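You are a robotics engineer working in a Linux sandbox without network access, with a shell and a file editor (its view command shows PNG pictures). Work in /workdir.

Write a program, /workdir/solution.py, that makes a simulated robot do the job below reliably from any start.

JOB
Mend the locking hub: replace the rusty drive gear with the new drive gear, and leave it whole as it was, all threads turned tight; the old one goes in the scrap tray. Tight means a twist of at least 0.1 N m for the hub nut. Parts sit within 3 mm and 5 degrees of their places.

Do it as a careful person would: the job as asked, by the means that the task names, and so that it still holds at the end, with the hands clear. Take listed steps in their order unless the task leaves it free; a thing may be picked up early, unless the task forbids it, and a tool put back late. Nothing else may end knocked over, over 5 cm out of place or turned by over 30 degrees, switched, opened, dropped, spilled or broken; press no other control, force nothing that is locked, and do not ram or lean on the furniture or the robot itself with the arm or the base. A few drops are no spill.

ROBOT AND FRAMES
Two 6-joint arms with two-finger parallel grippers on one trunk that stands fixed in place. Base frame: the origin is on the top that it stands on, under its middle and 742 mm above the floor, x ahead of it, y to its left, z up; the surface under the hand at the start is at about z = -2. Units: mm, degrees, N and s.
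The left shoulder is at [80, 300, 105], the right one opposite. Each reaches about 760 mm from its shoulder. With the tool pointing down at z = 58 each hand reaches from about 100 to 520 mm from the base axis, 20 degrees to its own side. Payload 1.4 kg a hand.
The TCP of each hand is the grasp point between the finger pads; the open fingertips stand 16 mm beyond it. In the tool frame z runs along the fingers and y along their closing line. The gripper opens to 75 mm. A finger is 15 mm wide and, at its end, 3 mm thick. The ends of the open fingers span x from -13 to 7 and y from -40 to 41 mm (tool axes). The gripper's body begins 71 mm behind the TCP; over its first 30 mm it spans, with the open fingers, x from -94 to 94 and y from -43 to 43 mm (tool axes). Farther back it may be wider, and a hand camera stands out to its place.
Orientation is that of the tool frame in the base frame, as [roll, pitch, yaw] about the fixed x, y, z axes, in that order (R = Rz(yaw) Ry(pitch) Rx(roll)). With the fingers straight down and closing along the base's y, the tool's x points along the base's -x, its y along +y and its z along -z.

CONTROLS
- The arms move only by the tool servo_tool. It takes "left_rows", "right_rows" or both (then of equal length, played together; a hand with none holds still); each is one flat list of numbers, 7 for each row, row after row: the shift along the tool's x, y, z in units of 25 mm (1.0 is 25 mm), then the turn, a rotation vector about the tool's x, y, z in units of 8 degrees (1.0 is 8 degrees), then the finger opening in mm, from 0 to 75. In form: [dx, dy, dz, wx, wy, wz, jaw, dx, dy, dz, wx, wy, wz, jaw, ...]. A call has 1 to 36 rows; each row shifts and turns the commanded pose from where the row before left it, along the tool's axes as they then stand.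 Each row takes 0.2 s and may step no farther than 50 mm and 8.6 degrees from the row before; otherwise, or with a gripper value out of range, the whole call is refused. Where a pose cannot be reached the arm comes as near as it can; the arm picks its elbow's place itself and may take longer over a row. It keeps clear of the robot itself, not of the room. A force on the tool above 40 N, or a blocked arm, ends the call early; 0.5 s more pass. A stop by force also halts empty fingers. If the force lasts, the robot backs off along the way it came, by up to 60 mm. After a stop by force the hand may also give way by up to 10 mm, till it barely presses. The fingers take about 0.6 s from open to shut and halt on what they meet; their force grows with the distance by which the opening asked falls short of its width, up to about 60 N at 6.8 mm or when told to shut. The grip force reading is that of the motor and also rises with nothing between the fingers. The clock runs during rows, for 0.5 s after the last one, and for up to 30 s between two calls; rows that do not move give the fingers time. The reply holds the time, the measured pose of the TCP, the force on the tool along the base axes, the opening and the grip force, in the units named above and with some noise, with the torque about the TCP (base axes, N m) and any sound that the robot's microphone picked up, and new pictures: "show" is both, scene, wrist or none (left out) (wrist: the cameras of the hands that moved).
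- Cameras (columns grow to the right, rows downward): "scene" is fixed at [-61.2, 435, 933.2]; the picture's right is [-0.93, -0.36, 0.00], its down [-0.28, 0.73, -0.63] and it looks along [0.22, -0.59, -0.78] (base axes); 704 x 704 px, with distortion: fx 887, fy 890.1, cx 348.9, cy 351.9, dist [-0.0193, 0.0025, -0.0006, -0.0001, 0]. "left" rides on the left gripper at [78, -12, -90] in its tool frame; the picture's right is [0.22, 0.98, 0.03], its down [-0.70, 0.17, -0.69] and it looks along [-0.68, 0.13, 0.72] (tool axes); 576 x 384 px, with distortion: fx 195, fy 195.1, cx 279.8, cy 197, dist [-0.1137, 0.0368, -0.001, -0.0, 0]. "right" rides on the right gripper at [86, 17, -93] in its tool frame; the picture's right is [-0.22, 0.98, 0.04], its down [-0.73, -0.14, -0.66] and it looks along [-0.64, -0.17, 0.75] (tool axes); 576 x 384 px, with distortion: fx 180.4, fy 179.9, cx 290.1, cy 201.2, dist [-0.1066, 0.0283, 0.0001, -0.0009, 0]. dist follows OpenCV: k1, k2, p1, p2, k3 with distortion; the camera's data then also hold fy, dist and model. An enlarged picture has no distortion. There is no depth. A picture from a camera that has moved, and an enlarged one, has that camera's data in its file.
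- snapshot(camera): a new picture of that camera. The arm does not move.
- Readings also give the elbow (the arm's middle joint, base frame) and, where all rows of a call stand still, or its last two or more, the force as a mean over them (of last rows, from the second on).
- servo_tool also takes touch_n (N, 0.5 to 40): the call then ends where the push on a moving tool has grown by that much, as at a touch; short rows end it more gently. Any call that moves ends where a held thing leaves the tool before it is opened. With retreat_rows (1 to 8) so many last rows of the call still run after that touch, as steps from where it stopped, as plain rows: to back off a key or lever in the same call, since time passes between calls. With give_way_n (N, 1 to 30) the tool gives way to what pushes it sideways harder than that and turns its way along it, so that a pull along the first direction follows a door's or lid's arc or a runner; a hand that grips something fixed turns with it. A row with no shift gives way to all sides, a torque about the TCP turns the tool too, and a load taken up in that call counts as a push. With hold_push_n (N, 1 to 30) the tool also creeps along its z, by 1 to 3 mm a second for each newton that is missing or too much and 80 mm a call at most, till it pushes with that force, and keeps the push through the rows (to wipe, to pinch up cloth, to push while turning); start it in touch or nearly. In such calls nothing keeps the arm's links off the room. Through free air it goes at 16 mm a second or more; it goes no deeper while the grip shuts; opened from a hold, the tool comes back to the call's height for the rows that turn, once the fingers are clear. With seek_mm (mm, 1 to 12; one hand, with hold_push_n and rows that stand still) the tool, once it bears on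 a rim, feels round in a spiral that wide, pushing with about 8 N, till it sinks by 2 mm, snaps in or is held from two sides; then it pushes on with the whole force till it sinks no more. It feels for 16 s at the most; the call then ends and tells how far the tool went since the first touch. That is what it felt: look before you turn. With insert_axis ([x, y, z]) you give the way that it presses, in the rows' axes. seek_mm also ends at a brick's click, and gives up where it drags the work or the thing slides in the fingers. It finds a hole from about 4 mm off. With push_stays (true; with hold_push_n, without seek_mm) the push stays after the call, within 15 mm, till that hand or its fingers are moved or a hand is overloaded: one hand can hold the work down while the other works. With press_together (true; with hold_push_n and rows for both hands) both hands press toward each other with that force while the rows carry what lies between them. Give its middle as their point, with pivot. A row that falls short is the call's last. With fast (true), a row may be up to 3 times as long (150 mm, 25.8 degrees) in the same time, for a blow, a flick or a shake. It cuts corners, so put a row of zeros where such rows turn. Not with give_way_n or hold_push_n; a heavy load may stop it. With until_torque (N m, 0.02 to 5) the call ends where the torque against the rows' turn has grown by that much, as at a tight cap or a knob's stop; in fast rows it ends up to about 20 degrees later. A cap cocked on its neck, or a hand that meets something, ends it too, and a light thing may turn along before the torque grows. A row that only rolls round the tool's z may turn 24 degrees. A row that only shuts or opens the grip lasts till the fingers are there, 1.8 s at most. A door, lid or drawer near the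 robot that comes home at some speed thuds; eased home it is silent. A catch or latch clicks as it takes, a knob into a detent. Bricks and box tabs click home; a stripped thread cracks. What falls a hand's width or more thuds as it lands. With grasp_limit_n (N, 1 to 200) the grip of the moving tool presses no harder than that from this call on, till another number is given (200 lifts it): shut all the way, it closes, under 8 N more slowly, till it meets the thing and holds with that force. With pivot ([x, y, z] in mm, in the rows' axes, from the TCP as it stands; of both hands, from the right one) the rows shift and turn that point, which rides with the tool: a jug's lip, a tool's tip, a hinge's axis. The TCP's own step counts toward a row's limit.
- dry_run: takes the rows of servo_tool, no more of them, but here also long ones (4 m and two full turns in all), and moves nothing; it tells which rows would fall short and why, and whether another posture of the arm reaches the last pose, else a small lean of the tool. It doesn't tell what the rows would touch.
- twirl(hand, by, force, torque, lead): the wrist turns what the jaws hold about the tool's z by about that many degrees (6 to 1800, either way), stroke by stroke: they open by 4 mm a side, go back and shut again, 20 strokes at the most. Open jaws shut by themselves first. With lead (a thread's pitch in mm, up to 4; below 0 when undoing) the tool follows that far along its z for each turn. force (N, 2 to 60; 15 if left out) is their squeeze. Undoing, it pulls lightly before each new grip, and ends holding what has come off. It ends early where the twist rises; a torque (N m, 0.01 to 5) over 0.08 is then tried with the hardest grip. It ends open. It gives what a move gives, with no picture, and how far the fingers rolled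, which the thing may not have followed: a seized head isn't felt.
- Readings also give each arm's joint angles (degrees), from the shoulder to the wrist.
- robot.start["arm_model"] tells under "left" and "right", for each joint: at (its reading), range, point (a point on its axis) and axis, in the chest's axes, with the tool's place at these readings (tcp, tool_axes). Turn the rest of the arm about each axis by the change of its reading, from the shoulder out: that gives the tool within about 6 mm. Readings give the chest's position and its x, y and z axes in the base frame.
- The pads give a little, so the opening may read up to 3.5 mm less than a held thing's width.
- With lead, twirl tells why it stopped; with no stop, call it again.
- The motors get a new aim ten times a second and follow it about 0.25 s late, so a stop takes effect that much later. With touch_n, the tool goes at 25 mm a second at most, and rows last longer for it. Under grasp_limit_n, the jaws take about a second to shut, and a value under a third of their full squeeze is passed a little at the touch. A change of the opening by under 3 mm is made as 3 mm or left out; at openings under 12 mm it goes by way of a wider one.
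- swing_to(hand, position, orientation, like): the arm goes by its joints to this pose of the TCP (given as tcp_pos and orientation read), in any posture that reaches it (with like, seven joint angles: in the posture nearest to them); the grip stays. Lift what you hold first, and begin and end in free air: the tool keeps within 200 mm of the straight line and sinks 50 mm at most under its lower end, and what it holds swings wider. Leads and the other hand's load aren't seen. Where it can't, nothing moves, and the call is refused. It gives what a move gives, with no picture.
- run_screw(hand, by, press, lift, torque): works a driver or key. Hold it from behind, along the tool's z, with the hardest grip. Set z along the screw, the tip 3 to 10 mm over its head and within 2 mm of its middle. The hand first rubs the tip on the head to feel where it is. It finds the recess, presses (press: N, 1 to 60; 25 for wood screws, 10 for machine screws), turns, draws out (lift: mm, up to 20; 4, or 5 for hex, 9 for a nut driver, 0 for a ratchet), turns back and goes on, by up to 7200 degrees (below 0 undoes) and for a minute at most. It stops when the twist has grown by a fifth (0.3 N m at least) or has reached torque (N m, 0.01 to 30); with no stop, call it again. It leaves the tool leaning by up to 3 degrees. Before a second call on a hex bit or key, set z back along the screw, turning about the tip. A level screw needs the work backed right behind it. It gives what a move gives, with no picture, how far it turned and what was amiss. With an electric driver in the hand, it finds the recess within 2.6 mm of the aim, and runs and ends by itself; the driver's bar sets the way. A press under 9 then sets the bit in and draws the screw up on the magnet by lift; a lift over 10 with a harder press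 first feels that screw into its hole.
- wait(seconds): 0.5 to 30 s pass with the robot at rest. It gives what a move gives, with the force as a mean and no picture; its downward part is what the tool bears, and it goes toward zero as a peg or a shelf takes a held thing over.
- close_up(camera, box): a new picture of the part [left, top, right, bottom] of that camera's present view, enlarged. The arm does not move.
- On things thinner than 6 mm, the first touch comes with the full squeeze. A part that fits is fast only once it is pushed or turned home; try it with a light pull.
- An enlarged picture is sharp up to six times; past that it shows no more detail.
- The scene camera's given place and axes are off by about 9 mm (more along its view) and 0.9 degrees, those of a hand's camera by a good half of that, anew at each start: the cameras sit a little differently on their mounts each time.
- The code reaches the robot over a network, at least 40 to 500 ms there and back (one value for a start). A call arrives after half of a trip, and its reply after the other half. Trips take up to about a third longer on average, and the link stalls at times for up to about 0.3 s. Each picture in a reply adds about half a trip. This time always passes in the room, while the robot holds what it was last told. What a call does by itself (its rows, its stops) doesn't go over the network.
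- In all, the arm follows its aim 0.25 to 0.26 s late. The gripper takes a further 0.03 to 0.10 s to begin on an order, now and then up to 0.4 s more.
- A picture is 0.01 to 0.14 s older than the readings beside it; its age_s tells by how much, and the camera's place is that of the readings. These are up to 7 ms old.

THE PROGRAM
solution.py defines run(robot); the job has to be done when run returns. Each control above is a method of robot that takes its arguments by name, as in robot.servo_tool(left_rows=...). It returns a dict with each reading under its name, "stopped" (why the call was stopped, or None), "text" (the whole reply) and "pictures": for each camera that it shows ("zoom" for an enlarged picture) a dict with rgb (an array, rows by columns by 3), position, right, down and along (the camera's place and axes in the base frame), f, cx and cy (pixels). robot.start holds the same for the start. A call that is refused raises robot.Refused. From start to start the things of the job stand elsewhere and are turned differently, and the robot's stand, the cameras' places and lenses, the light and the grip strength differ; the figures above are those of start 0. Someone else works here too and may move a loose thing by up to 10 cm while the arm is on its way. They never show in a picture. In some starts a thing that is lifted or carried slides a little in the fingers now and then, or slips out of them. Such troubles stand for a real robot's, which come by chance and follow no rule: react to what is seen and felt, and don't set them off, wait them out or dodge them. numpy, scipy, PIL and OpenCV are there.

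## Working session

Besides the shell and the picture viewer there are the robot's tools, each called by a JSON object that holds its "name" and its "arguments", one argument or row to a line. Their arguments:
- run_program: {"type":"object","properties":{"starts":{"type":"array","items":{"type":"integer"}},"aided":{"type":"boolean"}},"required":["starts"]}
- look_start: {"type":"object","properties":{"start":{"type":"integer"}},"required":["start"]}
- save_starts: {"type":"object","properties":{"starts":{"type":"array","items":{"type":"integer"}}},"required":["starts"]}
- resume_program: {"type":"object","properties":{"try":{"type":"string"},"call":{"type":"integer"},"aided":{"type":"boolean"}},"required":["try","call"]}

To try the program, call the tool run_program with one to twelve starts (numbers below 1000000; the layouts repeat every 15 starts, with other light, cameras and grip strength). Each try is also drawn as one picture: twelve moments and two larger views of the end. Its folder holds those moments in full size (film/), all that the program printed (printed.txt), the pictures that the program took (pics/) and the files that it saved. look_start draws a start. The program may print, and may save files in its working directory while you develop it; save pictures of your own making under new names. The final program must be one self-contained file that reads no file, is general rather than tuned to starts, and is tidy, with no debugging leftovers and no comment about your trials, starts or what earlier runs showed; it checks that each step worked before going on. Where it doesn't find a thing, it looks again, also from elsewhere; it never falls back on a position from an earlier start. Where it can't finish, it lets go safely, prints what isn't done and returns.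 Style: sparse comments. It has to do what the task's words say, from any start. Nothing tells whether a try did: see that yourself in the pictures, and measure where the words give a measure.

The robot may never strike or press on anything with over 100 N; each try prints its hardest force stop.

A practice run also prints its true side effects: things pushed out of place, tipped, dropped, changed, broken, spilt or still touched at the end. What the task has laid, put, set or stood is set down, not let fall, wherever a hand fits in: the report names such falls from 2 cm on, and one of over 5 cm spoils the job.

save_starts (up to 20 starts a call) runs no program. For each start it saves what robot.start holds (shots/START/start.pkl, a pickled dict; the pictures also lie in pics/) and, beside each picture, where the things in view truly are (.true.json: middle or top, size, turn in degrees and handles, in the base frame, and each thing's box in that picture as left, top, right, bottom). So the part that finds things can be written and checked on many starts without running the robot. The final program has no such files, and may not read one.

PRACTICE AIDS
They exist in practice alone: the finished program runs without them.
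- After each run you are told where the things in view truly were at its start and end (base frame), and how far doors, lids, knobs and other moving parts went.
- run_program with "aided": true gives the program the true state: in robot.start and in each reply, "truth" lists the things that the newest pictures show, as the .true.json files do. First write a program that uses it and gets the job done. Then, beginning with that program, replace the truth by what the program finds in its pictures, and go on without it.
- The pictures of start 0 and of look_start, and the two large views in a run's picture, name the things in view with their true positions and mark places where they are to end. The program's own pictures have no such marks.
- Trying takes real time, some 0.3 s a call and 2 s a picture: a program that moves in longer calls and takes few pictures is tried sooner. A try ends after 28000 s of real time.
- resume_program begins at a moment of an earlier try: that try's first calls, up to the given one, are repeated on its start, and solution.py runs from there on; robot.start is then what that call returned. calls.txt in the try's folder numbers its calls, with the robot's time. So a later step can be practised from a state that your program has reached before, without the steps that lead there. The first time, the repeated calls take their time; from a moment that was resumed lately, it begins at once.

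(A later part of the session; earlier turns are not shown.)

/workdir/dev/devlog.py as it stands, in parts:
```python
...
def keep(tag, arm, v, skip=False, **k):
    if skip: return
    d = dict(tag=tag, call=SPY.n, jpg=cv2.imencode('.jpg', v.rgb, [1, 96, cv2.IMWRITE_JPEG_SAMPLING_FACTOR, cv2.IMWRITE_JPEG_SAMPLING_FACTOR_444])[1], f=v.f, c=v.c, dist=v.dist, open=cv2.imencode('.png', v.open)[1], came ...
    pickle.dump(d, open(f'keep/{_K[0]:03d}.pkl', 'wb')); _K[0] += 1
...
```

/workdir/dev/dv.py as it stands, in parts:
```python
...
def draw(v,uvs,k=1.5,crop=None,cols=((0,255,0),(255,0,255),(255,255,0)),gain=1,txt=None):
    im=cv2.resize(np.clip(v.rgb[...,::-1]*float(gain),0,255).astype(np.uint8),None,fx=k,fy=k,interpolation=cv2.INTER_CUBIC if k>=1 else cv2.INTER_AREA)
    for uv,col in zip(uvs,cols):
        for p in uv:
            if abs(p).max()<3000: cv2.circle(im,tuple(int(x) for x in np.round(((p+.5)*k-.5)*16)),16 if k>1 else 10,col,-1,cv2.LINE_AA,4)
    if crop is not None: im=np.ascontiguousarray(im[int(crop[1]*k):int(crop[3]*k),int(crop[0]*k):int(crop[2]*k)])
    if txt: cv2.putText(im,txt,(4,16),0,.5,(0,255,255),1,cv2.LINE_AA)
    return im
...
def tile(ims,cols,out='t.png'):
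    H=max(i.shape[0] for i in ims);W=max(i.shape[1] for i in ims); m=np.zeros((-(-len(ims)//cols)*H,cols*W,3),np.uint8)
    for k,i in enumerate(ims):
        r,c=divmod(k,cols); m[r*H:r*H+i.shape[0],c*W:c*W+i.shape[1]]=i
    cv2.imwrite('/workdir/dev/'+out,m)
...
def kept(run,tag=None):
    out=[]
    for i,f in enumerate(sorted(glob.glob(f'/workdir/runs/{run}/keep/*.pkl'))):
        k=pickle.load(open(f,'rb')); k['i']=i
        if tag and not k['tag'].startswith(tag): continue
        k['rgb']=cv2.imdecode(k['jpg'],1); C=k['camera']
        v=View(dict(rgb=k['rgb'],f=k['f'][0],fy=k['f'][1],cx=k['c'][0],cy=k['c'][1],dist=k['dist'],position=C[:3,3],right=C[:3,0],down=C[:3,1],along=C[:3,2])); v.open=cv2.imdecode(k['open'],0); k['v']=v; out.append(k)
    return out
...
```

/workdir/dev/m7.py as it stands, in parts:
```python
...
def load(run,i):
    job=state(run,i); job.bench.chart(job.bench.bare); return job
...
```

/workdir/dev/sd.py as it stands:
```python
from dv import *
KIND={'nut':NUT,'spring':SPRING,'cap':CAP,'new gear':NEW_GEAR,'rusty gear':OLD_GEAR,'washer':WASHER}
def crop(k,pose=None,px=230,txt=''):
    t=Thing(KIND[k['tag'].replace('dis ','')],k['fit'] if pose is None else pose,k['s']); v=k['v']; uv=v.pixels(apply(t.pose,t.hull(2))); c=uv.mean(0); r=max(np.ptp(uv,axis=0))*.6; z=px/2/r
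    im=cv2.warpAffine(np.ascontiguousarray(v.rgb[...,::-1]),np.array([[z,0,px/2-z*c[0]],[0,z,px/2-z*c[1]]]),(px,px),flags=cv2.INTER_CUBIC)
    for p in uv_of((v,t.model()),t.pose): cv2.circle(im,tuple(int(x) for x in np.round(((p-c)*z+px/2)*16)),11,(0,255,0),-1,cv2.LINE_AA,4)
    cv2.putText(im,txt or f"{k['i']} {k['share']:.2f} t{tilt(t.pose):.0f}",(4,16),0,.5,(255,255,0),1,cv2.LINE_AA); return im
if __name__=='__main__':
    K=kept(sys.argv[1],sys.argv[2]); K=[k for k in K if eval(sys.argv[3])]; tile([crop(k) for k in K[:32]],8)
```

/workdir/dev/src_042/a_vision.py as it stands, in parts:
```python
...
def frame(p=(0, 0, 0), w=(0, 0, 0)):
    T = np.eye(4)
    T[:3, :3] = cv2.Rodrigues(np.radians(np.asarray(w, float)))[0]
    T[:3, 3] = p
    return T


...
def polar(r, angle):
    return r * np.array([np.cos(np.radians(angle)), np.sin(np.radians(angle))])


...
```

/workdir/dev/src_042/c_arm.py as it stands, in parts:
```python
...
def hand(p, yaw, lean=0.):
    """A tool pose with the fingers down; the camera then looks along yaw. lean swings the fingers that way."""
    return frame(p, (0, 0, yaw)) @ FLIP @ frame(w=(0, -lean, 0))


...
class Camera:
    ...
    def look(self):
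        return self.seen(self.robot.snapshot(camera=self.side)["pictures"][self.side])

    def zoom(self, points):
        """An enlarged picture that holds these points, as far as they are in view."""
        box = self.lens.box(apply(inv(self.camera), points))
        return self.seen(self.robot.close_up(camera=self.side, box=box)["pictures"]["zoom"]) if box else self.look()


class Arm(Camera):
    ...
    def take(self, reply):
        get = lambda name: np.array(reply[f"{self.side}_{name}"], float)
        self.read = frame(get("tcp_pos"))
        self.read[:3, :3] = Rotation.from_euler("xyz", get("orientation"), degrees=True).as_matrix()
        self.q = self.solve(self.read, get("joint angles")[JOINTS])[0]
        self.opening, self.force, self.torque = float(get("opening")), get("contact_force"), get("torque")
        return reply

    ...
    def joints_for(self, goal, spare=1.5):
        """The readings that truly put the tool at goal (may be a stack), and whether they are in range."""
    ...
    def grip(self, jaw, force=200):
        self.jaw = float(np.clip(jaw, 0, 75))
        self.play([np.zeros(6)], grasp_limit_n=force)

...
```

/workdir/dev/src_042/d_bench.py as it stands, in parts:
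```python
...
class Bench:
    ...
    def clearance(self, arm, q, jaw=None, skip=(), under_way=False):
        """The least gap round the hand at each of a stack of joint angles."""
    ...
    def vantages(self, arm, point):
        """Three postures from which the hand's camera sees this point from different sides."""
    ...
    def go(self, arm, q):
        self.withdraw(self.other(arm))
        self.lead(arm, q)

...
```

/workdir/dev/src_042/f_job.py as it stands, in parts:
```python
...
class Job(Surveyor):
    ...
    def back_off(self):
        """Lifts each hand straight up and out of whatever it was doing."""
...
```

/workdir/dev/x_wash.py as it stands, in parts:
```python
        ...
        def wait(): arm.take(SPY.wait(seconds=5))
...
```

```bash
cd /workdir/dev; for r in 113 125; do echo; grep -n -A40 -m1 TROUBLE ../runs/043_start$r/log.txt | grep -v '#miss' | cut -c1-330; done; grep -n -B8 -A8 TROUBLE ../runs/043_start121/log.txt | grep -v '#miss' | cut -c1-250;  grep -n -B6 -A4 -m1 TROUBLE ../runs/043_start132/log.txt | grep -v '#miss' | cut -c1-250
```

```text
668:TROUBLE Stuck('the cap slipped out of the fingers') [('remove', 1569), ('park', 1530), ('travel', 1051), ('go', 1045), ('lead', 1041), ('follow', 761), ('play', 782)]
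669-discern cap right 0.45 [194.08 -76.83 106.18] [183.37 -67.21 103.26] 179.66 ('T', [256.0, -276.0, 27.0], 142.0, 90)
670-discern cap right 0.41 [201.52 -89.    94.58] [197.12 -77.39  92.94] 90.04 ('T', [256.0, -276.0, 27.0], 142.0, 90)
671-discern cap right 0.25 [ 187.79 -141.6    50.58] [ 188.16 -152.76   48.44] 74.64 ('T', [256.0, -276.0, 27.0], 142.0, 90)
672-   #418 se r 10  t=752 p=313.6,-141.9,200.6 o=179.2,15.8,-148.5 F=-0.8,-0.2,-0.8 T=0.0,0.0,0.02 j=74.9 g=0.1
674-discern cap right 0.3 [ 252.29 -265.47   29.13] [ 245.53 -276.8    27.32] 91.37 ('T', [256.0, -276.0, 27.0], 142.0, 90)
675-discern cap right 0.4 [ 397.78 -138.54   50.18] [ 389.99 -130.36   52.32] 178.3 ('T', [256.0, -276.0, 27.0], 142.0, 90)
676-discern cap right 0.33 [182.69 -87.89 112.18] [172.54 -85.49 112.71] 48.35 ('T', [256.0, -276.0, 27.0], 142.0, 90)
677-discern cap right 0.31 [194.14 -77.83 108.18] [189.85 -66.34 108.32] 89.27 ('T', [256.0, -276.0, 27.0], 142.0, 90)
678-   #424 se r 1 grasp_=200 t=768 p=313.8,-142.0,200.4 o=179.2,15.8,-148.5 F=-1.0,-0.1,-0.5 T=-0.02,0.02,0.01 j=46.1 g=0.0
679-TROUBLE Stuck('there is no clear way for the hand') [('remove', 1568), ('fetch', 1555), ('bring', 1550), ('pick', 1400), ('travel', 1051), ('go', 1045), ('lead', 1041), ('route', 1035)]
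680-TROUBLE Stuck('there is no clear way for the hand') [('remove', 1568), ('fetch', 1555), ('bring', 1550), ('pick', 1400), ('travel', 1051), ('go', 1045), ('lead', 1041), ('route', 1035)]
681-TROUBLE Stuck('there is no clear way for the hand') [('remove', 1568), ('fetch', 1555), ('bring', 1550), ('pick', 1400), ('travel', 1051), ('go', 1045), ('lead', 1041), ('route', 1035)]
682-TROUBLE Stuck('there is no clear way for the hand') [('remove', 1568), ('fetch', 1555), ('bring', 1550), ('pick', 1400), ('travel', 1051), ('go', 1045), ('lead', 1041), ('route', 1035)]
683-TROUBLE Stuck('there is no clear way for the hand') [('remove', 1568), ('fetch', 1555), ('bring', 1550), ('pick', 1400), ('travel', 1051), ('go', 1045), ('lead', 1041), ('route', 1035)]
684-TROUBLE Stuck('there is no clear way for the hand') [('remove', 1568), ('fetch', 1555), ('bring', 1550), ('pick', 1400), ('travel', 1051), ('go', 1045), ('lead', 1041), ('route', 1035)]
685-Traceback (most recent call last):
686-  File "solution.py", line 1889, in run
687-    must(job,f)
688-    ~~~~^^^^^^^
689-  File "solution.py", line 1878, in must
690-    if t: raise t
691-          ^^^^^^^
692-  File "solution.py", line 1799, in attempt
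693-    action()
694-    ~~~~~~^^
695-  File "solution.py", line 1344, in <lambda>
696-    ("taking the cap off", lambda: self.remove(self.cap)),
697-                                   ~~~~~~~~~~~^^^^^^^^^^
698-  File "solution.py", line 1568, in remove
699-    self.fetch(thing, arm)
700-    ~~~~~~~~~~^^^^^^^^^^^^
701-  File "solution.py", line 1555, in fetch
702-    self.bring(thing, arm)
703-    ~~~~~~~~~~^^^^^^^^^^^^
704-  File "solution.py", line 1550, in bring
705-    self.pick(carrier, thing)
706-    ~~~~~~~~~^^^^^^^^^^^^^^^^
707-  File "solution.py", line 1400, in pick
708-    self.bench.travel(arm, raised(before @ grasp, self.rise(before)))

574:TROUBLE Stuck('the cap slipped out of the fingers') [('remove', 1569), ('park', 1530), ('travel', 1051), ('go', 1045), ('lead', 1041), ('follow', 761), ('play', 782)]
575-   #360 se r 1 grasp_=200 t=701 p=148.9,-622.9,99.8 o=179.8,16.4,103.6 F=0.0,-0.4,0.3 T=0.0,-0.03,0.0 j=7.9 g=0.1
576-   #361 se r 4  t=703 p=149.0,-622.6,123.1 o=179.8,16.0,103.5 F=-0.6,1.9,-1.7 T=0.0,0.01,0.0 j=7.9 g=0.0
578-discern cap right 0.58 [ 209.71 -544.13   74.93] [ 222.9  -554.45   68.86] 99.75 ('T', [98.0, -568.0, 15.0], 31.0, 90)
579-TROUBLE Stuck('there is no clear way for the hand') [('remove', 1568), ('fetch', 1555), ('bring', 1550), ('pick', 1400), ('travel', 1051), ('go', 1045), ('lead', 1041), ('route', 1035)]
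580-   #364 se r 1 grasp_=200 t=714 p=148.9,-622.6,123.1 o=179.8,16.1,103.5 F=-2.2,0.0,-0.7 T=-0.02,0.01,0.01 j=43.0 g=0.0
581-   #365 se r 2  t=715 p=148.9,-622.6,123.1 o=179.8,16.1,103.5 F=1.2,0.1,-0.9 T=-0.01,0.0,-0.02 j=43.0 g=0.2
583-TROUBLE Stuck('there is no clear way for the hand') [('remove', 1568), ('fetch', 1555), ('bring', 1550), ('pick', 1400), ('travel', 1051), ('go', 1045), ('lead', 1041), ('route', 1035)]
584-   #366 se r 1 grasp_=200 t=721 p=148.9,-622.8,123.2 o=179.8,16.1,103.5 F=0.3,0.0,-0.8 T=-0.01,0.0,0.02 j=50.9 g=0.1
585-   #367 se r 2  t=722 p=148.9,-622.8,123.2 o=179.8,16.1,103.5 F=0.0,0.4,-0.4 T=-0.03,0.02,-0.03 j=50.9 g=0.0
587-   #368 se r 1 grasp_=200 t=724 p=148.7,-622.8,123.2 o=179.8,16.1,103.5 F=0.3,0.4,0.1 T=-0.02,0.02,-0.02 j=43.0 g=0.0
588-TROUBLE Stuck('there is no clear way for the hand') [('remove', 1568), ('fetch', 1555), ('bring', 1550), ('pick', 1400), ('travel', 1051), ('go', 1045), ('lead', 1041), ('route', 1035)]
589-   #369 se r 1 grasp_=200 t=730 p=148.7,-622.9,123.4 o=179.8,16.1,103.5 F=-0.3,-0.3,-1.6 T=-0.05,0.03,-0.02 j=50.9 g=0.1
590-   #370 se r 2  t=731 p=148.7,-622.9,123.4 o=179.8,16.1,103.5 F=0.0,0.1,-0.3 T=-0.05,0.01,0.0 j=50.9 g=0.0
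592-   #371 se r 1 grasp_=200 t=733 p=148.6,-622.9,123.4 o=179.8,16.1,103.4 F=0.0,0.1,-0.7 T=-0.04,0.02,-0.01 j=43.0 g=0.1
593-TROUBLE Stuck('there is no clear way for the hand') [('remove', 1568), ('fetch', 1555), ('bring', 1550), ('pick', 1400), ('travel', 1051), ('go', 1045), ('lead', 1041), ('route', 1035)]
594-   #372 se r 1 grasp_=200 t=739 p=148.5,-623.0,123.4 o=179.8,16.1,103.4 F=0.0,0.5,-1.4 T=-0.02,-0.03,-0.01 j=50.9 g=0.1
595-   #373 se r 2  t=740 p=148.5,-623.0,123.4 o=179.8,16.1,103.4 F=-0.6,0.8,0.3 T=-0.03,0.06,-0.02 j=50.9 g=0.0
597-   #374 se r 1 grasp_=200 t=742 p=148.9,-623.0,123.5 o=179.8,16.1,103.5 F=-0.4,0.0,-0.3 T=0.0,0.0,-0.03 j=43.0 g=0.1
598-TROUBLE Stuck('there is no clear way for the hand') [('remove', 1568), ('fetch', 1555), ('bring', 1550), ('pick', 1400), ('travel', 1051), ('go', 1045), ('lead', 1041), ('route', 1035)]
599-   #375 se r 1 grasp_=200 t=748 p=148.7,-623.0,123.5 o=179.8,16.1,103.5 F=0.7,0.7,-0.6 T=-0.02,0.02,0.03 j=50.9 g=0.1
600-   #376 se r 2  t=749 p=148.7,-623.0,123.5 o=179.8,16.1,103.5 F=1.1,0.3,0.3 T=0.0,0.0,-0.02 j=50.9 g=0.1
602-   #377 se r 1 grasp_=200 t=750 p=148.6,-623.1,123.5 o=179.8,16.1,103.4 F=0.2,0.1,-1.3 T=-0.05,0.0,-0.02 j=43.0 g=0.0
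603-TROUBLE Stuck('there is no clear way for the hand') [('remove', 1568), ('fetch', 1555), ('bring', 1550), ('pick', 1400), ('travel', 1051), ('go', 1045), ('lead', 1041), ('route', 1035)]
604-Traceback (most recent call last):
605-  File "solution.py", line 1889, in run
606-    must(job,f)
607-    ~~~~^^^^^^^
608-  File "solution.py", line 1878, in must
609-    if t: raise t
610-          ^^^^^^^
611-  File "solution.py", line 1799, in attempt
612-    action()
613-    ~~~~~~^^
614-  File "solution.py", line 1344, in <lambda>
849-   #521 se l 3  t=888 p=203.7,-123.1,21.9 o=-175.9,0.5,54.0 F=0.0,-1.6,0.1 T=-0.03,0.0,0.0 j=61.2 g=0.0
851-   #522 se l 2  t=889 p=204.0,-123.7,18.2 o=-176.1,0.6,53.8 F=1.2,-2.4,0.4 T=0.0,-0.01,0.01 j=61.2 g=0.1
853-   #523 se l 2  t=890 p=204.9,-123.0,23.6 o=-176.3,0.3,53.9 F=-1.2,2.6,-0.5 T=-0.03,0.05,0.01 j=61.2 g=0.0
855-   #524 se l 1 grasp_=200 t=891 p=204.8,-124.3,24.5 o=-176.6,0.7,53.9 F=0.5,-2.6,-0.7 T=0.04,0.03,0.01 j=46.2 g=57.5
856-picked new gear 46.2 46.1
857:TROUBLE Stuck("a place is out of the arm's reach") [('install', 1618), ('fetch', 1557), ('pick', 1424), ('lift', 1432), ('move', 798)]
858-   #525 se l 5  t=893 p=205.3,-124.6,52.1 o=-176.7,0.8,53.9 F=0.2,2.4,-1.9 T=0.02,0.01,0.02 j=46.2 g=57.9
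860-   #526 se l 15  t=897 p=145.2,59.2,148.8 o=-177.2,-3.3,115.4 F=-0.5,2.4,-1.2 T=0.0,0.01,-0.05 j=46.2 g=57.9
862-behold left 0.79 0.79 [-0.73 -1.76 -0.05 -0.22  0.    0.24]
863-inspect new gear left 0.51 [ 0.35 -0.87 -0.94  0.27 -0.49  0.03]
864-over seat [-0.17 -1.09 65.71  0.37 -0.86 -0.14] ('T', [142.0, 49.0, 132.0], 172.0, 1)
865-   #530 se l 4  t=898 p=145.1,59.7,124.8 o=-176.7,-2.9,115.7 F=0.8,-2.3,-0.5 T=0.02,-0.02,0.0 j=46.2 g=57.8
389-   #254 se r 5 fast=True t=493 p=155.7,-194.9,116.1 o=179.5,-0.6,-107.8 F=0.1,0.4,-0.5 T=0.0,0.0,-0.08 j=11.6 g=32.9
391-   #255 se r 1 grasp_=200 t=494 p=155.6,-195.6,116.2 o=179.5,-0.6,-107.8 F=0.4,1.1,0.8 T=0.0,0.01,0.01 j=23.5 g=0.0
392-   #256 se r 13 fast=True t=498 p=149.4,-197.5,134.6 o=-179.4,-0.6,132.5 F=0.0,0.5,-0.3 T=0.03,0.02,0.02 j=23.5 g=0.1
394-inspect nut right 0.22 [-1.23  1.55  0.74 -0.04 -0.09  5.66]
395:TROUBLE Stuck("a nut isn't on its stud") [('remove', 1564), ('unscrew', 1720), ('take_nut', 1700), ('gauge', 1683)]
396-   #258 se r 1 grasp_=200 t=499 p=149.3,-197.5,134.6 o=-179.4,-0.7,132.3 F=-0.2,0.0,0.0 T=0.02,0.0,0.05 j=31.6 g=0.1
397-   #259 se r 2  t=500 p=149.3,-197.5,134.6 o=-179.4,-0.7,132.3 F=0.4,0.2,-0.5 T=0.03,-0.02,0.04 j=31.6 g=0.2
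399-behold right 0.8 0.8 [-3.71 -1.37 -0.83 -0.27  0.56 -0.26]
```

View /workdir/runs/043_start125/film.png

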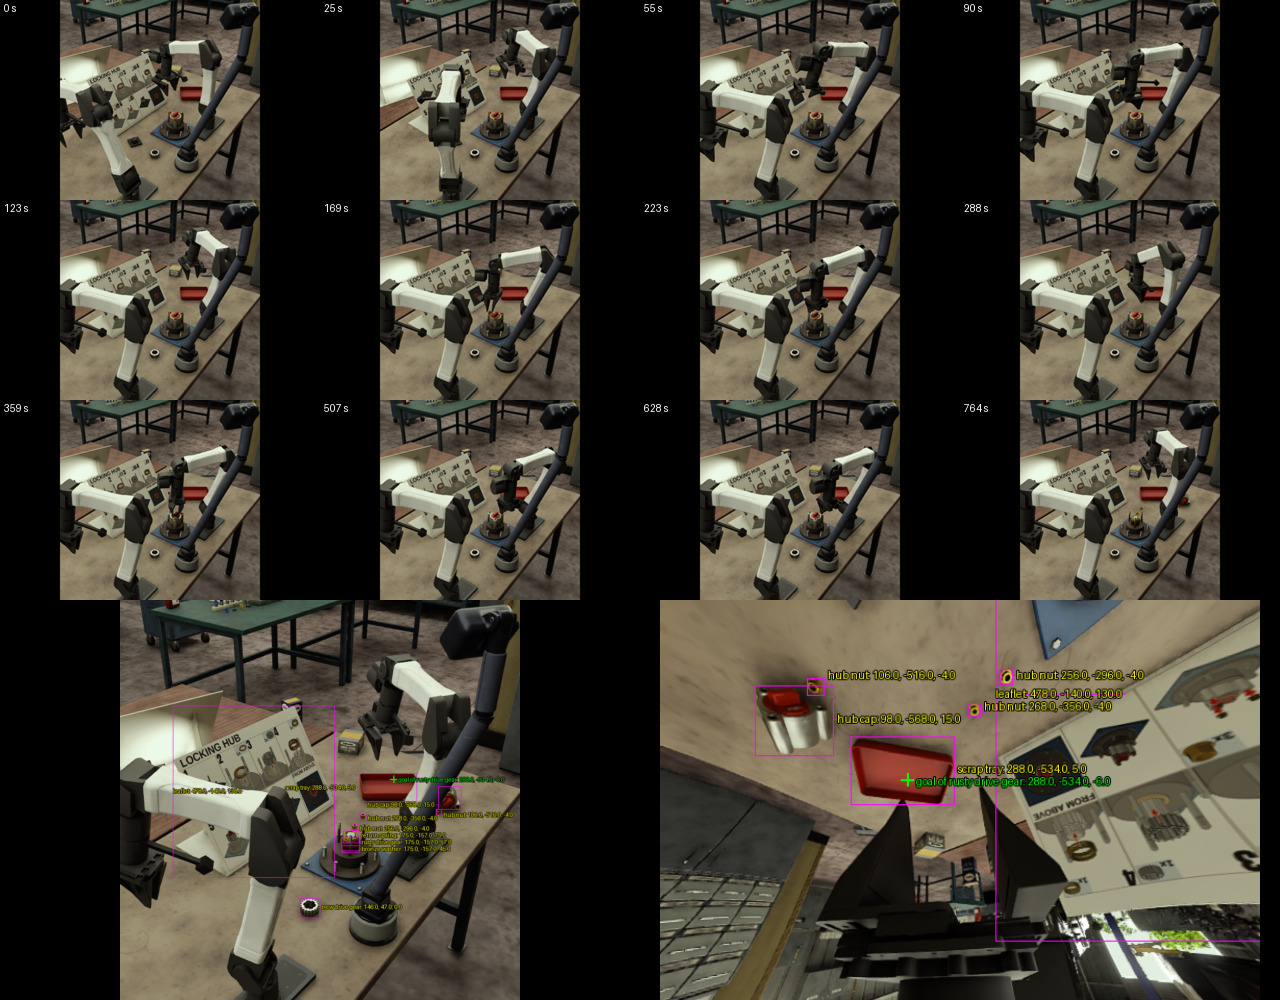

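```bash
cd /workdir/dev; cat dv.py; cat sd2.py; cat x_drop.py; python3 sd2.py '043_start113:cap:[3:13]' '043_start125:cap:[3:5]'
```

```text
import os,pickle,glob,json,sys,time
os.environ.setdefault('OMP_NUM_THREADS','1');os.environ.setdefault('OPENBLAS_NUM_THREADS','1')
for _f in sorted(glob.glob(os.path.dirname(os.path.abspath(__file__))+'/src/*.py')): exec(compile(open(_f).read(),_f,'exec'))
np.set_printoptions(precision=2,suppress=True,linewidth=170)
def pose_r(r,h):
    T=frame(r[h+'_tcp_pos']); T[:3,:3]=Rotation.from_euler('xyz',r[h+'_orientation'],degrees=True).as_matrix(); return T
def draw(v,uvs,k=1.5,crop=None,cols=((0,255,0),(255,0,255),(255,255,0)),gain=1,txt=None):
    im=cv2.resize(np.clip(v.rgb[...,::-1]*float(gain),0,255).astype(np.uint8),None,fx=k,fy=k,interpolation=cv2.INTER_CUBIC if k>=1 else cv2.INTER_AREA)
    for uv,col in zip(uvs,cols):
        for p in uv:
            if abs(p).max()<3000: cv2.circle(im,tuple(int(x) for x in np.round(((p+.5)*k-.5)*16)),16 if k>1 else 10,col,-1,cv2.LINE_AA,4)
    if crop is not None: im=np.ascontiguousarray(im[int(crop[1]*k):int(crop[3]*k),int(crop[0]*k):int(crop[2]*k)])
    if txt: cv2.putText(im,txt,(4,16),0,.5,(0,255,255),1,cv2.LINE_AA)
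    return im
def uv_of(shot,T):
    v,c,m=shot; M=inv(c)@T; uv=v.normals(M,m(inv(M)[:3,3]))[0]; return uv[v.shows(uv)]
def tile(ims,cols,out='t.png'):
    H=max(i.shape[0] for i in ims);W=max(i.shape[1] for i in ims); m=np.zeros((-(-len(ims)//cols)*H,cols*W,3),np.uint8)
    for k,i in enumerate(ims):
        r,c=divmod(k,cols); m[r*H:r*H+i.shape[0],c*W:c*W+i.shape[1]]=i
    cv2.imwrite('/workdir/dev/'+out,m)
def truth_hub(tr):
    nuts=np.array([t['centre'] for t in tr if t['name']=='hub nut']); cap=[t for t in tr if t['name']=='hub cap'][0]
    s=np.mean(np.array(cap['size'])/[84,77,68]); z=[t for t in tr if t['name']=='scrap tray'][0]['foot_top_z'][0]
    return frame([*nuts.mean(0)[:2],z],[0,0,cap['yaw']+90]),s
def bundle(groups,G,names,prior=.5,rounds=5,sig=(2,1.5,1,.7,.6),verbose=True):
    """groups: list of dict(shots=[(view,cam,modelfn(G,eye))],T,guess,doubt). Shape derivative by nearest-sample matching."""
    from scipy.spatial import cKDTree
    for it in range(rounds):
        sg=sig[min(it,len(sig)-1)]; data=[]
        for g in groups:
            Js=[];Jg=[];off=[];val=[]
            for v,c,m in g['shots']:
                M=inv(c)@g['T']; eye=inv(M)[:3,3]; E0=m(G,eye); uv,n=v.normals(M,E0); ok=v.shows(uv)
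                if ok.sum()<2: continue
                E=E0[ok];uv=uv[ok];n=n[ok]
                pl,wo=v.edges(uv,n,E[:,7].astype(int),10); off.append(pl[:,20]); val.append(wo[:,20]*E[:,6])
                Js.append(np.stack([((v.project(apply(M@step(d),E[:,:3]))-uv)*n).sum(1) for d in 1e-3*np.eye(6)],1)*1e3)
                cols=[]
                for k in names:
                    E1=m({**G,k:G[k]+1e-4},eye)
                    P=E1[ok,:3] if len(E1)==len(E0) else E1[cKDTree(E1[:,:3]).query(E[:,:3])[1],:3]
                    dd=((v.project(apply(M,P))-uv)*n).sum(1)*1e4; cols.append(np.where(abs(dd)<100,dd,0))
                Jg.append(np.stack(cols,1))
            data.append([np.concatenate(a) for a in(Js,Jg,off,val)])
        y=np.zeros(len(names)); xs=[np.zeros(6) for g in groups]
        for inner in range(25):
            A=np.eye(len(names))/prior**2; b=np.zeros(len(names)); keep=[]
            for g,(J,Jg,off,val),x in zip(groups,data,xs):
                w=val/(1+((off-J@x-Jg@y)/sg)**2)**2/sg**2; D=np.array(g['doubt'],float)**-2
                Pm=inv(J.T*w@J+np.diag(D)); C=Jg.T*w@J; r=J.T*w@off+D*gap(g['T'],g['guess'])
                A+=Jg.T*w@Jg-C@Pm@C.T; b+=Jg.T*w@off-C@Pm@r; keep.append((Pm,C,r))
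            y=np.linalg.solve(A,b); xs=[Pm@(r-C.T@y) for Pm,C,r in keep]
        for k,d in zip(names,y): G[k]=float(G[k]+d)
        sh=[]
        for g,x,(J,Jg,off,val) in zip(groups,xs,data):
            g['T']=g['T']@step(x); sh.append(np.mean(np.exp(-.5*((off-J@x-Jg@y)/.8)**2)*(val>0)))
        if verbose: print('round',it,'share',np.round(np.mean(sh),3),'max step',np.round(abs(y).max(),2))
    print({k:round(G[k],2) for k in names}); return np.sqrt(np.diag(inv(A)))
def kept(run,tag=None):
    out=[]
    for i,f in enumerate(sorted(glob.glob(f'/workdir/runs/{run}/keep/*.pkl'))):
        k=pickle.load(open(f,'rb')); k['i']=i
        if tag and not k['tag'].startswith(tag): continue
        k['rgb']=cv2.imdecode(k['jpg'],1); C=k['camera']
        v=View(dict(rgb=k['rgb'],f=k['f'][0],fy=k['f'][1],cx=k['c'][0],cy=k['c'][1],dist=k['dist'],position=C[:3,3],right=C[:3,0],down=C[:3,1],along=C[:3,2])); v.open=cv2.imdecode(k['open'],0); k['v']=v; out.append(k)
    return out
def uv_of(shot,T):
    v,m=shot[0],shot[-1]; M=inv(v.pose if len(shot)==2 else shot[1])@T; uv=v.normals(M,m(inv(M)[:3,3]))[0]; return uv[v.shows(uv)]
def state(run,i):
    class U(pickle.Unpickler):
        def persistent_load(s,n): return globals().get(n)
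    return U(open(f'/workdir/runs/{run}/state{i}.pkl','rb')).load()[1]
log=keep=lambda *a,**k:None
Arm.barred=[]
from sd import *
ims=[]
for spec in sys.argv[1:]:
    run,tag,ex=spec.split(':',2)
    K=[k for k in kept(run) if tag in k['tag'] and 'fit' in k and k['tag']!='hub']; K=eval('K'+ex)
    ims+=[crop(k,txt=f"{run[9:]} {k['i']} {k['share']:.2f} t{tilt(k['fit']):.0f}") for k in K]
tile(ims[:32],8)
import random
_rnd=random.Random()
def drop(job,arm,goal):
    path=job.bench.route(arm,arm.joints_for(goal)[0]); k=_rnd.randrange(0,max(1,len(path)-2)); thing=arm.load
    if k>25: arm.follow(path[:k-5]); path=path[k-5:]; k=5
    real=arm.robot
    class R:
        def servo_tool(s,**o):
            r=o[arm.side+'_rows']
            for i in range(k,len(r)//7): r[7*i+6]=min(75,arm.width+6)
            return real.servo_tool(**o)
    arm.robot=R()
    try: arm.follow(path[:k+4])
    except Stuck: pass
    arm.robot=real
    arm.load=None; thing.lost=True; SPY.wait(seconds=3); job.scene.look(); log('DROP',thing.name,thing.middle.round(),'hub',job.hub.at,truth_of(thing.name,job.hub,np.r_[thing.middle[:2],-500]))
def drills(job,thing,n):
    for i in range(n):
        arm=job.arm
        must(job,lambda:job.fetch(thing,arm),4); log('FETCHED',thing.name)
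        drop(job,arm,raised(job.seat_for(arm)@inv(arm.hold),job.rise(thing.seat)))
        checkpoint(job,100+_K[0])
        job.back_off()
    must(job,lambda:job.remove(thing),4); log('PARKED',thing.name)
def extra(job):
    st=job.steps(); k=int(abs(SPY.start['left_tcp_pos'][0]+SPY.start['right_tcp_pos'][2])*10+.5)%4==0; log('MODE',k)
    if k: return drills(job,job.nuts[0],12)
    for i in (3,4,5,6,7): must(job,st[i][1])
    checkpoint(job,8)
    for t,n in ((job.spring,3),(job.cap,3),(job.new,3)):
        try: drills(job,t,n)
        except Stuck as e:
            log('GAVE UP',t.name,e); job.back_off()
            if job.arm.load: job.unload(job.arm)
            if t.lost: job.bench.things.remove(t); t.pose=frame((900,0,0))
```

View /workdir/dev/t.png

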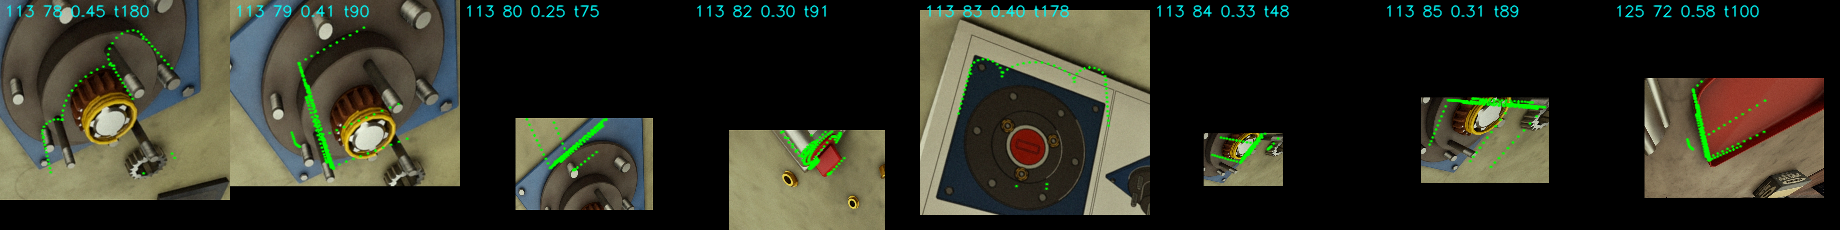

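```bash
cd /workdir/dev; grep -h 'DROP cap' ../runs/*/log.txt | cut -c1-160; grep -l 'cap slipped' ../runs/*/log.txt; cat sd.py; cat > d2.py <<'E'
from dv import *
import collections
for run in sorted(os.listdir('../runs')):
    c=collections.Counter()
    for f in sorted(glob.glob(f'/workdir/runs/{run}/keep/*.pkl')):
        try: k=pickle.load(open(f,'rb'))
        except Exception: continue
        if 'cap' in k['tag']:
            t=[t for t in k['truth'] or [] if t['name']=='hub cap']
            if t and t[0]['tilt']>9: c[(k['tag'],t[0]['tilt'])]+=1; last=t[0]
    if c: print(run,dict(c))
print(last)
E
python3 d2.py
```

```text
DROP cap [151.53 100.55 218.2 ] hub [114.56  88.98  -3.27] ('T', [725.0, -164.0, -688.0], 42.0, 57)
DROP cap [ 257.94 -274.84  169.68] hub [179.32 -67.23  -0.23] ('T', [322.0, -120.0, 23.0], -149.0, 100)
DROP cap [154.  77. 210.] hub [114.26  88.18  -2.77] ('T', [861.0, -399.0, -711.0], -165.0, 0)
DROP cap [ 243. -390.  171.] hub [ 174.9  -163.18    1.64] ('T', [183.0, -437.0, 29.0], 119.0, 75)
DROP cap [ 221. -542.  104.] hub [ 182.29 -119.69    4.13] ('T', [200.0, -564.0, 36.0], 107.0, 90)
DROP cap [178. 515. 182.] hub [209.7  119.15  -1.64] ('T', [418.0, 470.0, 22.0], 50.0, 90)
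DROP cap [ 228. -156.  213.] hub [ 169.56 -123.21   -3.66] 
DROP cap [160. -35. 170.] hub [158.86 -36.24   1.51] ('T', [438.0, 109.0, 38.0], -62.0, 90)
../runs/037_start112/log.txt
../runs/043_start113/log.txt
../runs/043_start125/log.txt
../runs/043_start129/log.txt
from dv import *
KIND={'nut':NUT,'spring':SPRING,'cap':CAP,'new gear':NEW_GEAR,'rusty gear':OLD_GEAR,'washer':WASHER}
def crop(k,pose=None,px=230,txt=''):
    t=Thing(KIND[k['tag'].replace('dis ','')],k['fit'] if pose is None else pose,k['s']); v=k['v']; uv=v.pixels(apply(t.pose,t.hull(2))); c=uv.mean(0); r=max(np.ptp(uv,axis=0))*.6; z=px/2/r
    im=cv2.warpAffine(np.ascontiguousarray(v.rgb[...,::-1]),np.array([[z,0,px/2-z*c[0]],[0,z,px/2-z*c[1]]]),(px,px),flags=cv2.INTER_CUBIC)
    for p in uv_of((v,t.model()),t.pose): cv2.circle(im,tuple(int(x) for x in np.round(((p-c)*z+px/2)*16)),11,(0,255,0),-1,cv2.LINE_AA,4)
    cv2.putText(im,txt or f"{k['i']} {k['share']:.2f} t{tilt(t.pose):.0f}",(4,16),0,.5,(255,255,0),1,cv2.LINE_AA); return im
if __name__=='__main__':
    K=kept(sys.argv[1],sys.argv[2]); K=[k for k in K if eval(sys.argv[3])]; tile([crop(k) for k in K[:32]],8)
033_start7 {('wide cap', 100): 2, ('dis cap', 100): 7}
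035_start12 {('wide cap', 75): 2, ('dis cap', 75): 6}
035_start13 {('wide cap', 90): 2, ('dis cap', 90): 4}
035_start2 {('wide cap', 90): 3, ('dis cap', 90): 5}
035_start3 {('cap', 90): 5, ('wide cap', 90): 1, ('dis cap', 90): 4}
043_start113 {('wide cap', 160): 1, ('dis cap', 90): 7, ('wide cap', 90): 1}
043_start125 {('wide cap', 90): 1, ('dis cap', 90): 1}
{'name': 'hub cap', 'centre': [98.0, -568.0, 15.0], 'size': [81.0, 74.0, 66.0], 'yaw': 31.0, 'tilt': 90, 'foot_top_z': [-38.0, 68.0]}
```

```bash
cd /workdir/dev; cat > x_capdata.py <<'E'
def extra(job):
    b=job.bench
    for a in job.arms: a.take(SPY.start); a.aim=a.meant=a.q; a.jaw=75
    arm=job.arm; arm.grip(75); job.cap.lost=True; job.cap.pose=frame((900,0,0)); job.back_off(); SPY.wait(seconds=2)
    def shot(eye):
        v=eye.look(); keep('wide cap',None,v,things=[(t.name,t.pose) for t in b.things])
        t=[t for t in SPY.truth if t['name']=='hub cap']
        if t:
            c=np.array(t[0]['centre'],float); z=eye.zoom(c+70*np.r_[np.eye(3),-np.eye(3)]); keep('zoom cap',None,z,middle=c,s=job.hub.size); return c
    c=shot(arm)
    if c is None: c=shot(job.scene)
    if c is None: c=np.array(CC)
    job.cap.lost=False; job.cap.pose=frame(c-(0,0,22))
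    shot(job.scene)
    n=0
    for a in range(0,360,30):
        for r,z,lean in ((130,110,10),(110,130,0),(130,130,15),(90,150,-10),(60,170,0),(60,170,-15),(60,170,15)):
            q,fine=arm.joints_for(hand([*c[:2]-polar(r,a),z],a,lean))
            if fine and b.clearance(arm,q[None],75,under_way=True)[0]>12:
                try: b.go(arm,q)
                except Stuck: continue
                shot(arm); break
    for q in b.vantages(arm,c): b.go(arm,q); shot(arm)
CC=(98,-568,15)
E
./mk "('043_start125',5)" 5 x_capdata.py
```

```text
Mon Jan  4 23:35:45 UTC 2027
```

{"name": "resume_program", "arguments": {
  "try": "043_start125",
  "call": 361,
  "aided": true
}}

```text
start 125: the program ran to its end; ended at 742 s after 32 calls; force stops 0; side effects: none; picture: runs/044_start125/film.png
truly, at the start (base frame, mm): new drive gear middle [146.0, 47.0, 0.0], turned -63.0 degrees; hub cap middle [183.0, -156.0, 76.0], turned -88.0 degrees; hub nut middle [211.0, -155.0, 98.0], turned -167.0 degrees; hub nut middle [156.0, -126.0, 99.0], turned 77.0 degrees; hub nut middle [158.0, -188.0, 97.0], turned -88.0 degrees; scrap top [288.0, -534.0, -6.0], turned -51.0 degrees; brake cleaner can middle [563.0, 375.0, 96.0], turned -51.0 degrees; brake cleaner can cap middle [563.0, 375.0, 195.0], turned -51.0 degrees; leaflet middle [478.0, -140.0, 130.0], turned -91.0 degrees; scrap tray middle [288.0, -534.0, 5.0], turned -51.0 degrees; washer rest middle [280.0, 38.0, 2.0], turned -117.0 degrees; oxygen sensor box middle [742.0, 426.0, 19.0], turned 100.0 degrees
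truly, at the end (base frame, mm): bronze washer middle [175.0, -157.0, 45.0], turned -88.0 degrees; new drive gear middle [146.0, 47.0, 0.0], turned -63.0 degrees; return spring middle [175.0, -157.0, 75.0], turned -88.0 degrees; hub cap middle [98.0, -568.0, 15.0], turned 31.0 degrees; hub nut middle [268.0, -356.0, -4.0], turned 134.0 degrees; hub nut middle [256.0, -296.0, -4.0], turned -28.0 degrees; hub nut middle [106.0, -516.0, -4.0], turned 42.0 degrees; rusty drive gear middle [175.0, -157.0, 57.0], turned -58.0 degrees; scrap top [288.0, -534.0, -6.0], turned -51.0 degrees; brake cleaner can cap middle [563.0, 375.0, 195.0], turned -51.0 degrees; scrap tray middle [288.0, -534.0, 5.0], turned -51.0 degrees; brake cleaner can middle [563.0, 375.0, 96.0], turned -51.0 degrees; washer rest middle [280.0, 38.0, 2.0], turned -117.0 degrees
```

```bash
cd /workdir/dev; cat > d3.py <<'E'
from dv import *
ims=[]
for k in kept(sys.argv[1],'zoom'):
    v=k['v']; ims.append(draw(v,[],k=min(460/v.size[0],400/v.size[1]),txt=str(k['i'])))
tile(ims,4)
E
python3 d3.py 044_start125
```

```text
(no output)
```

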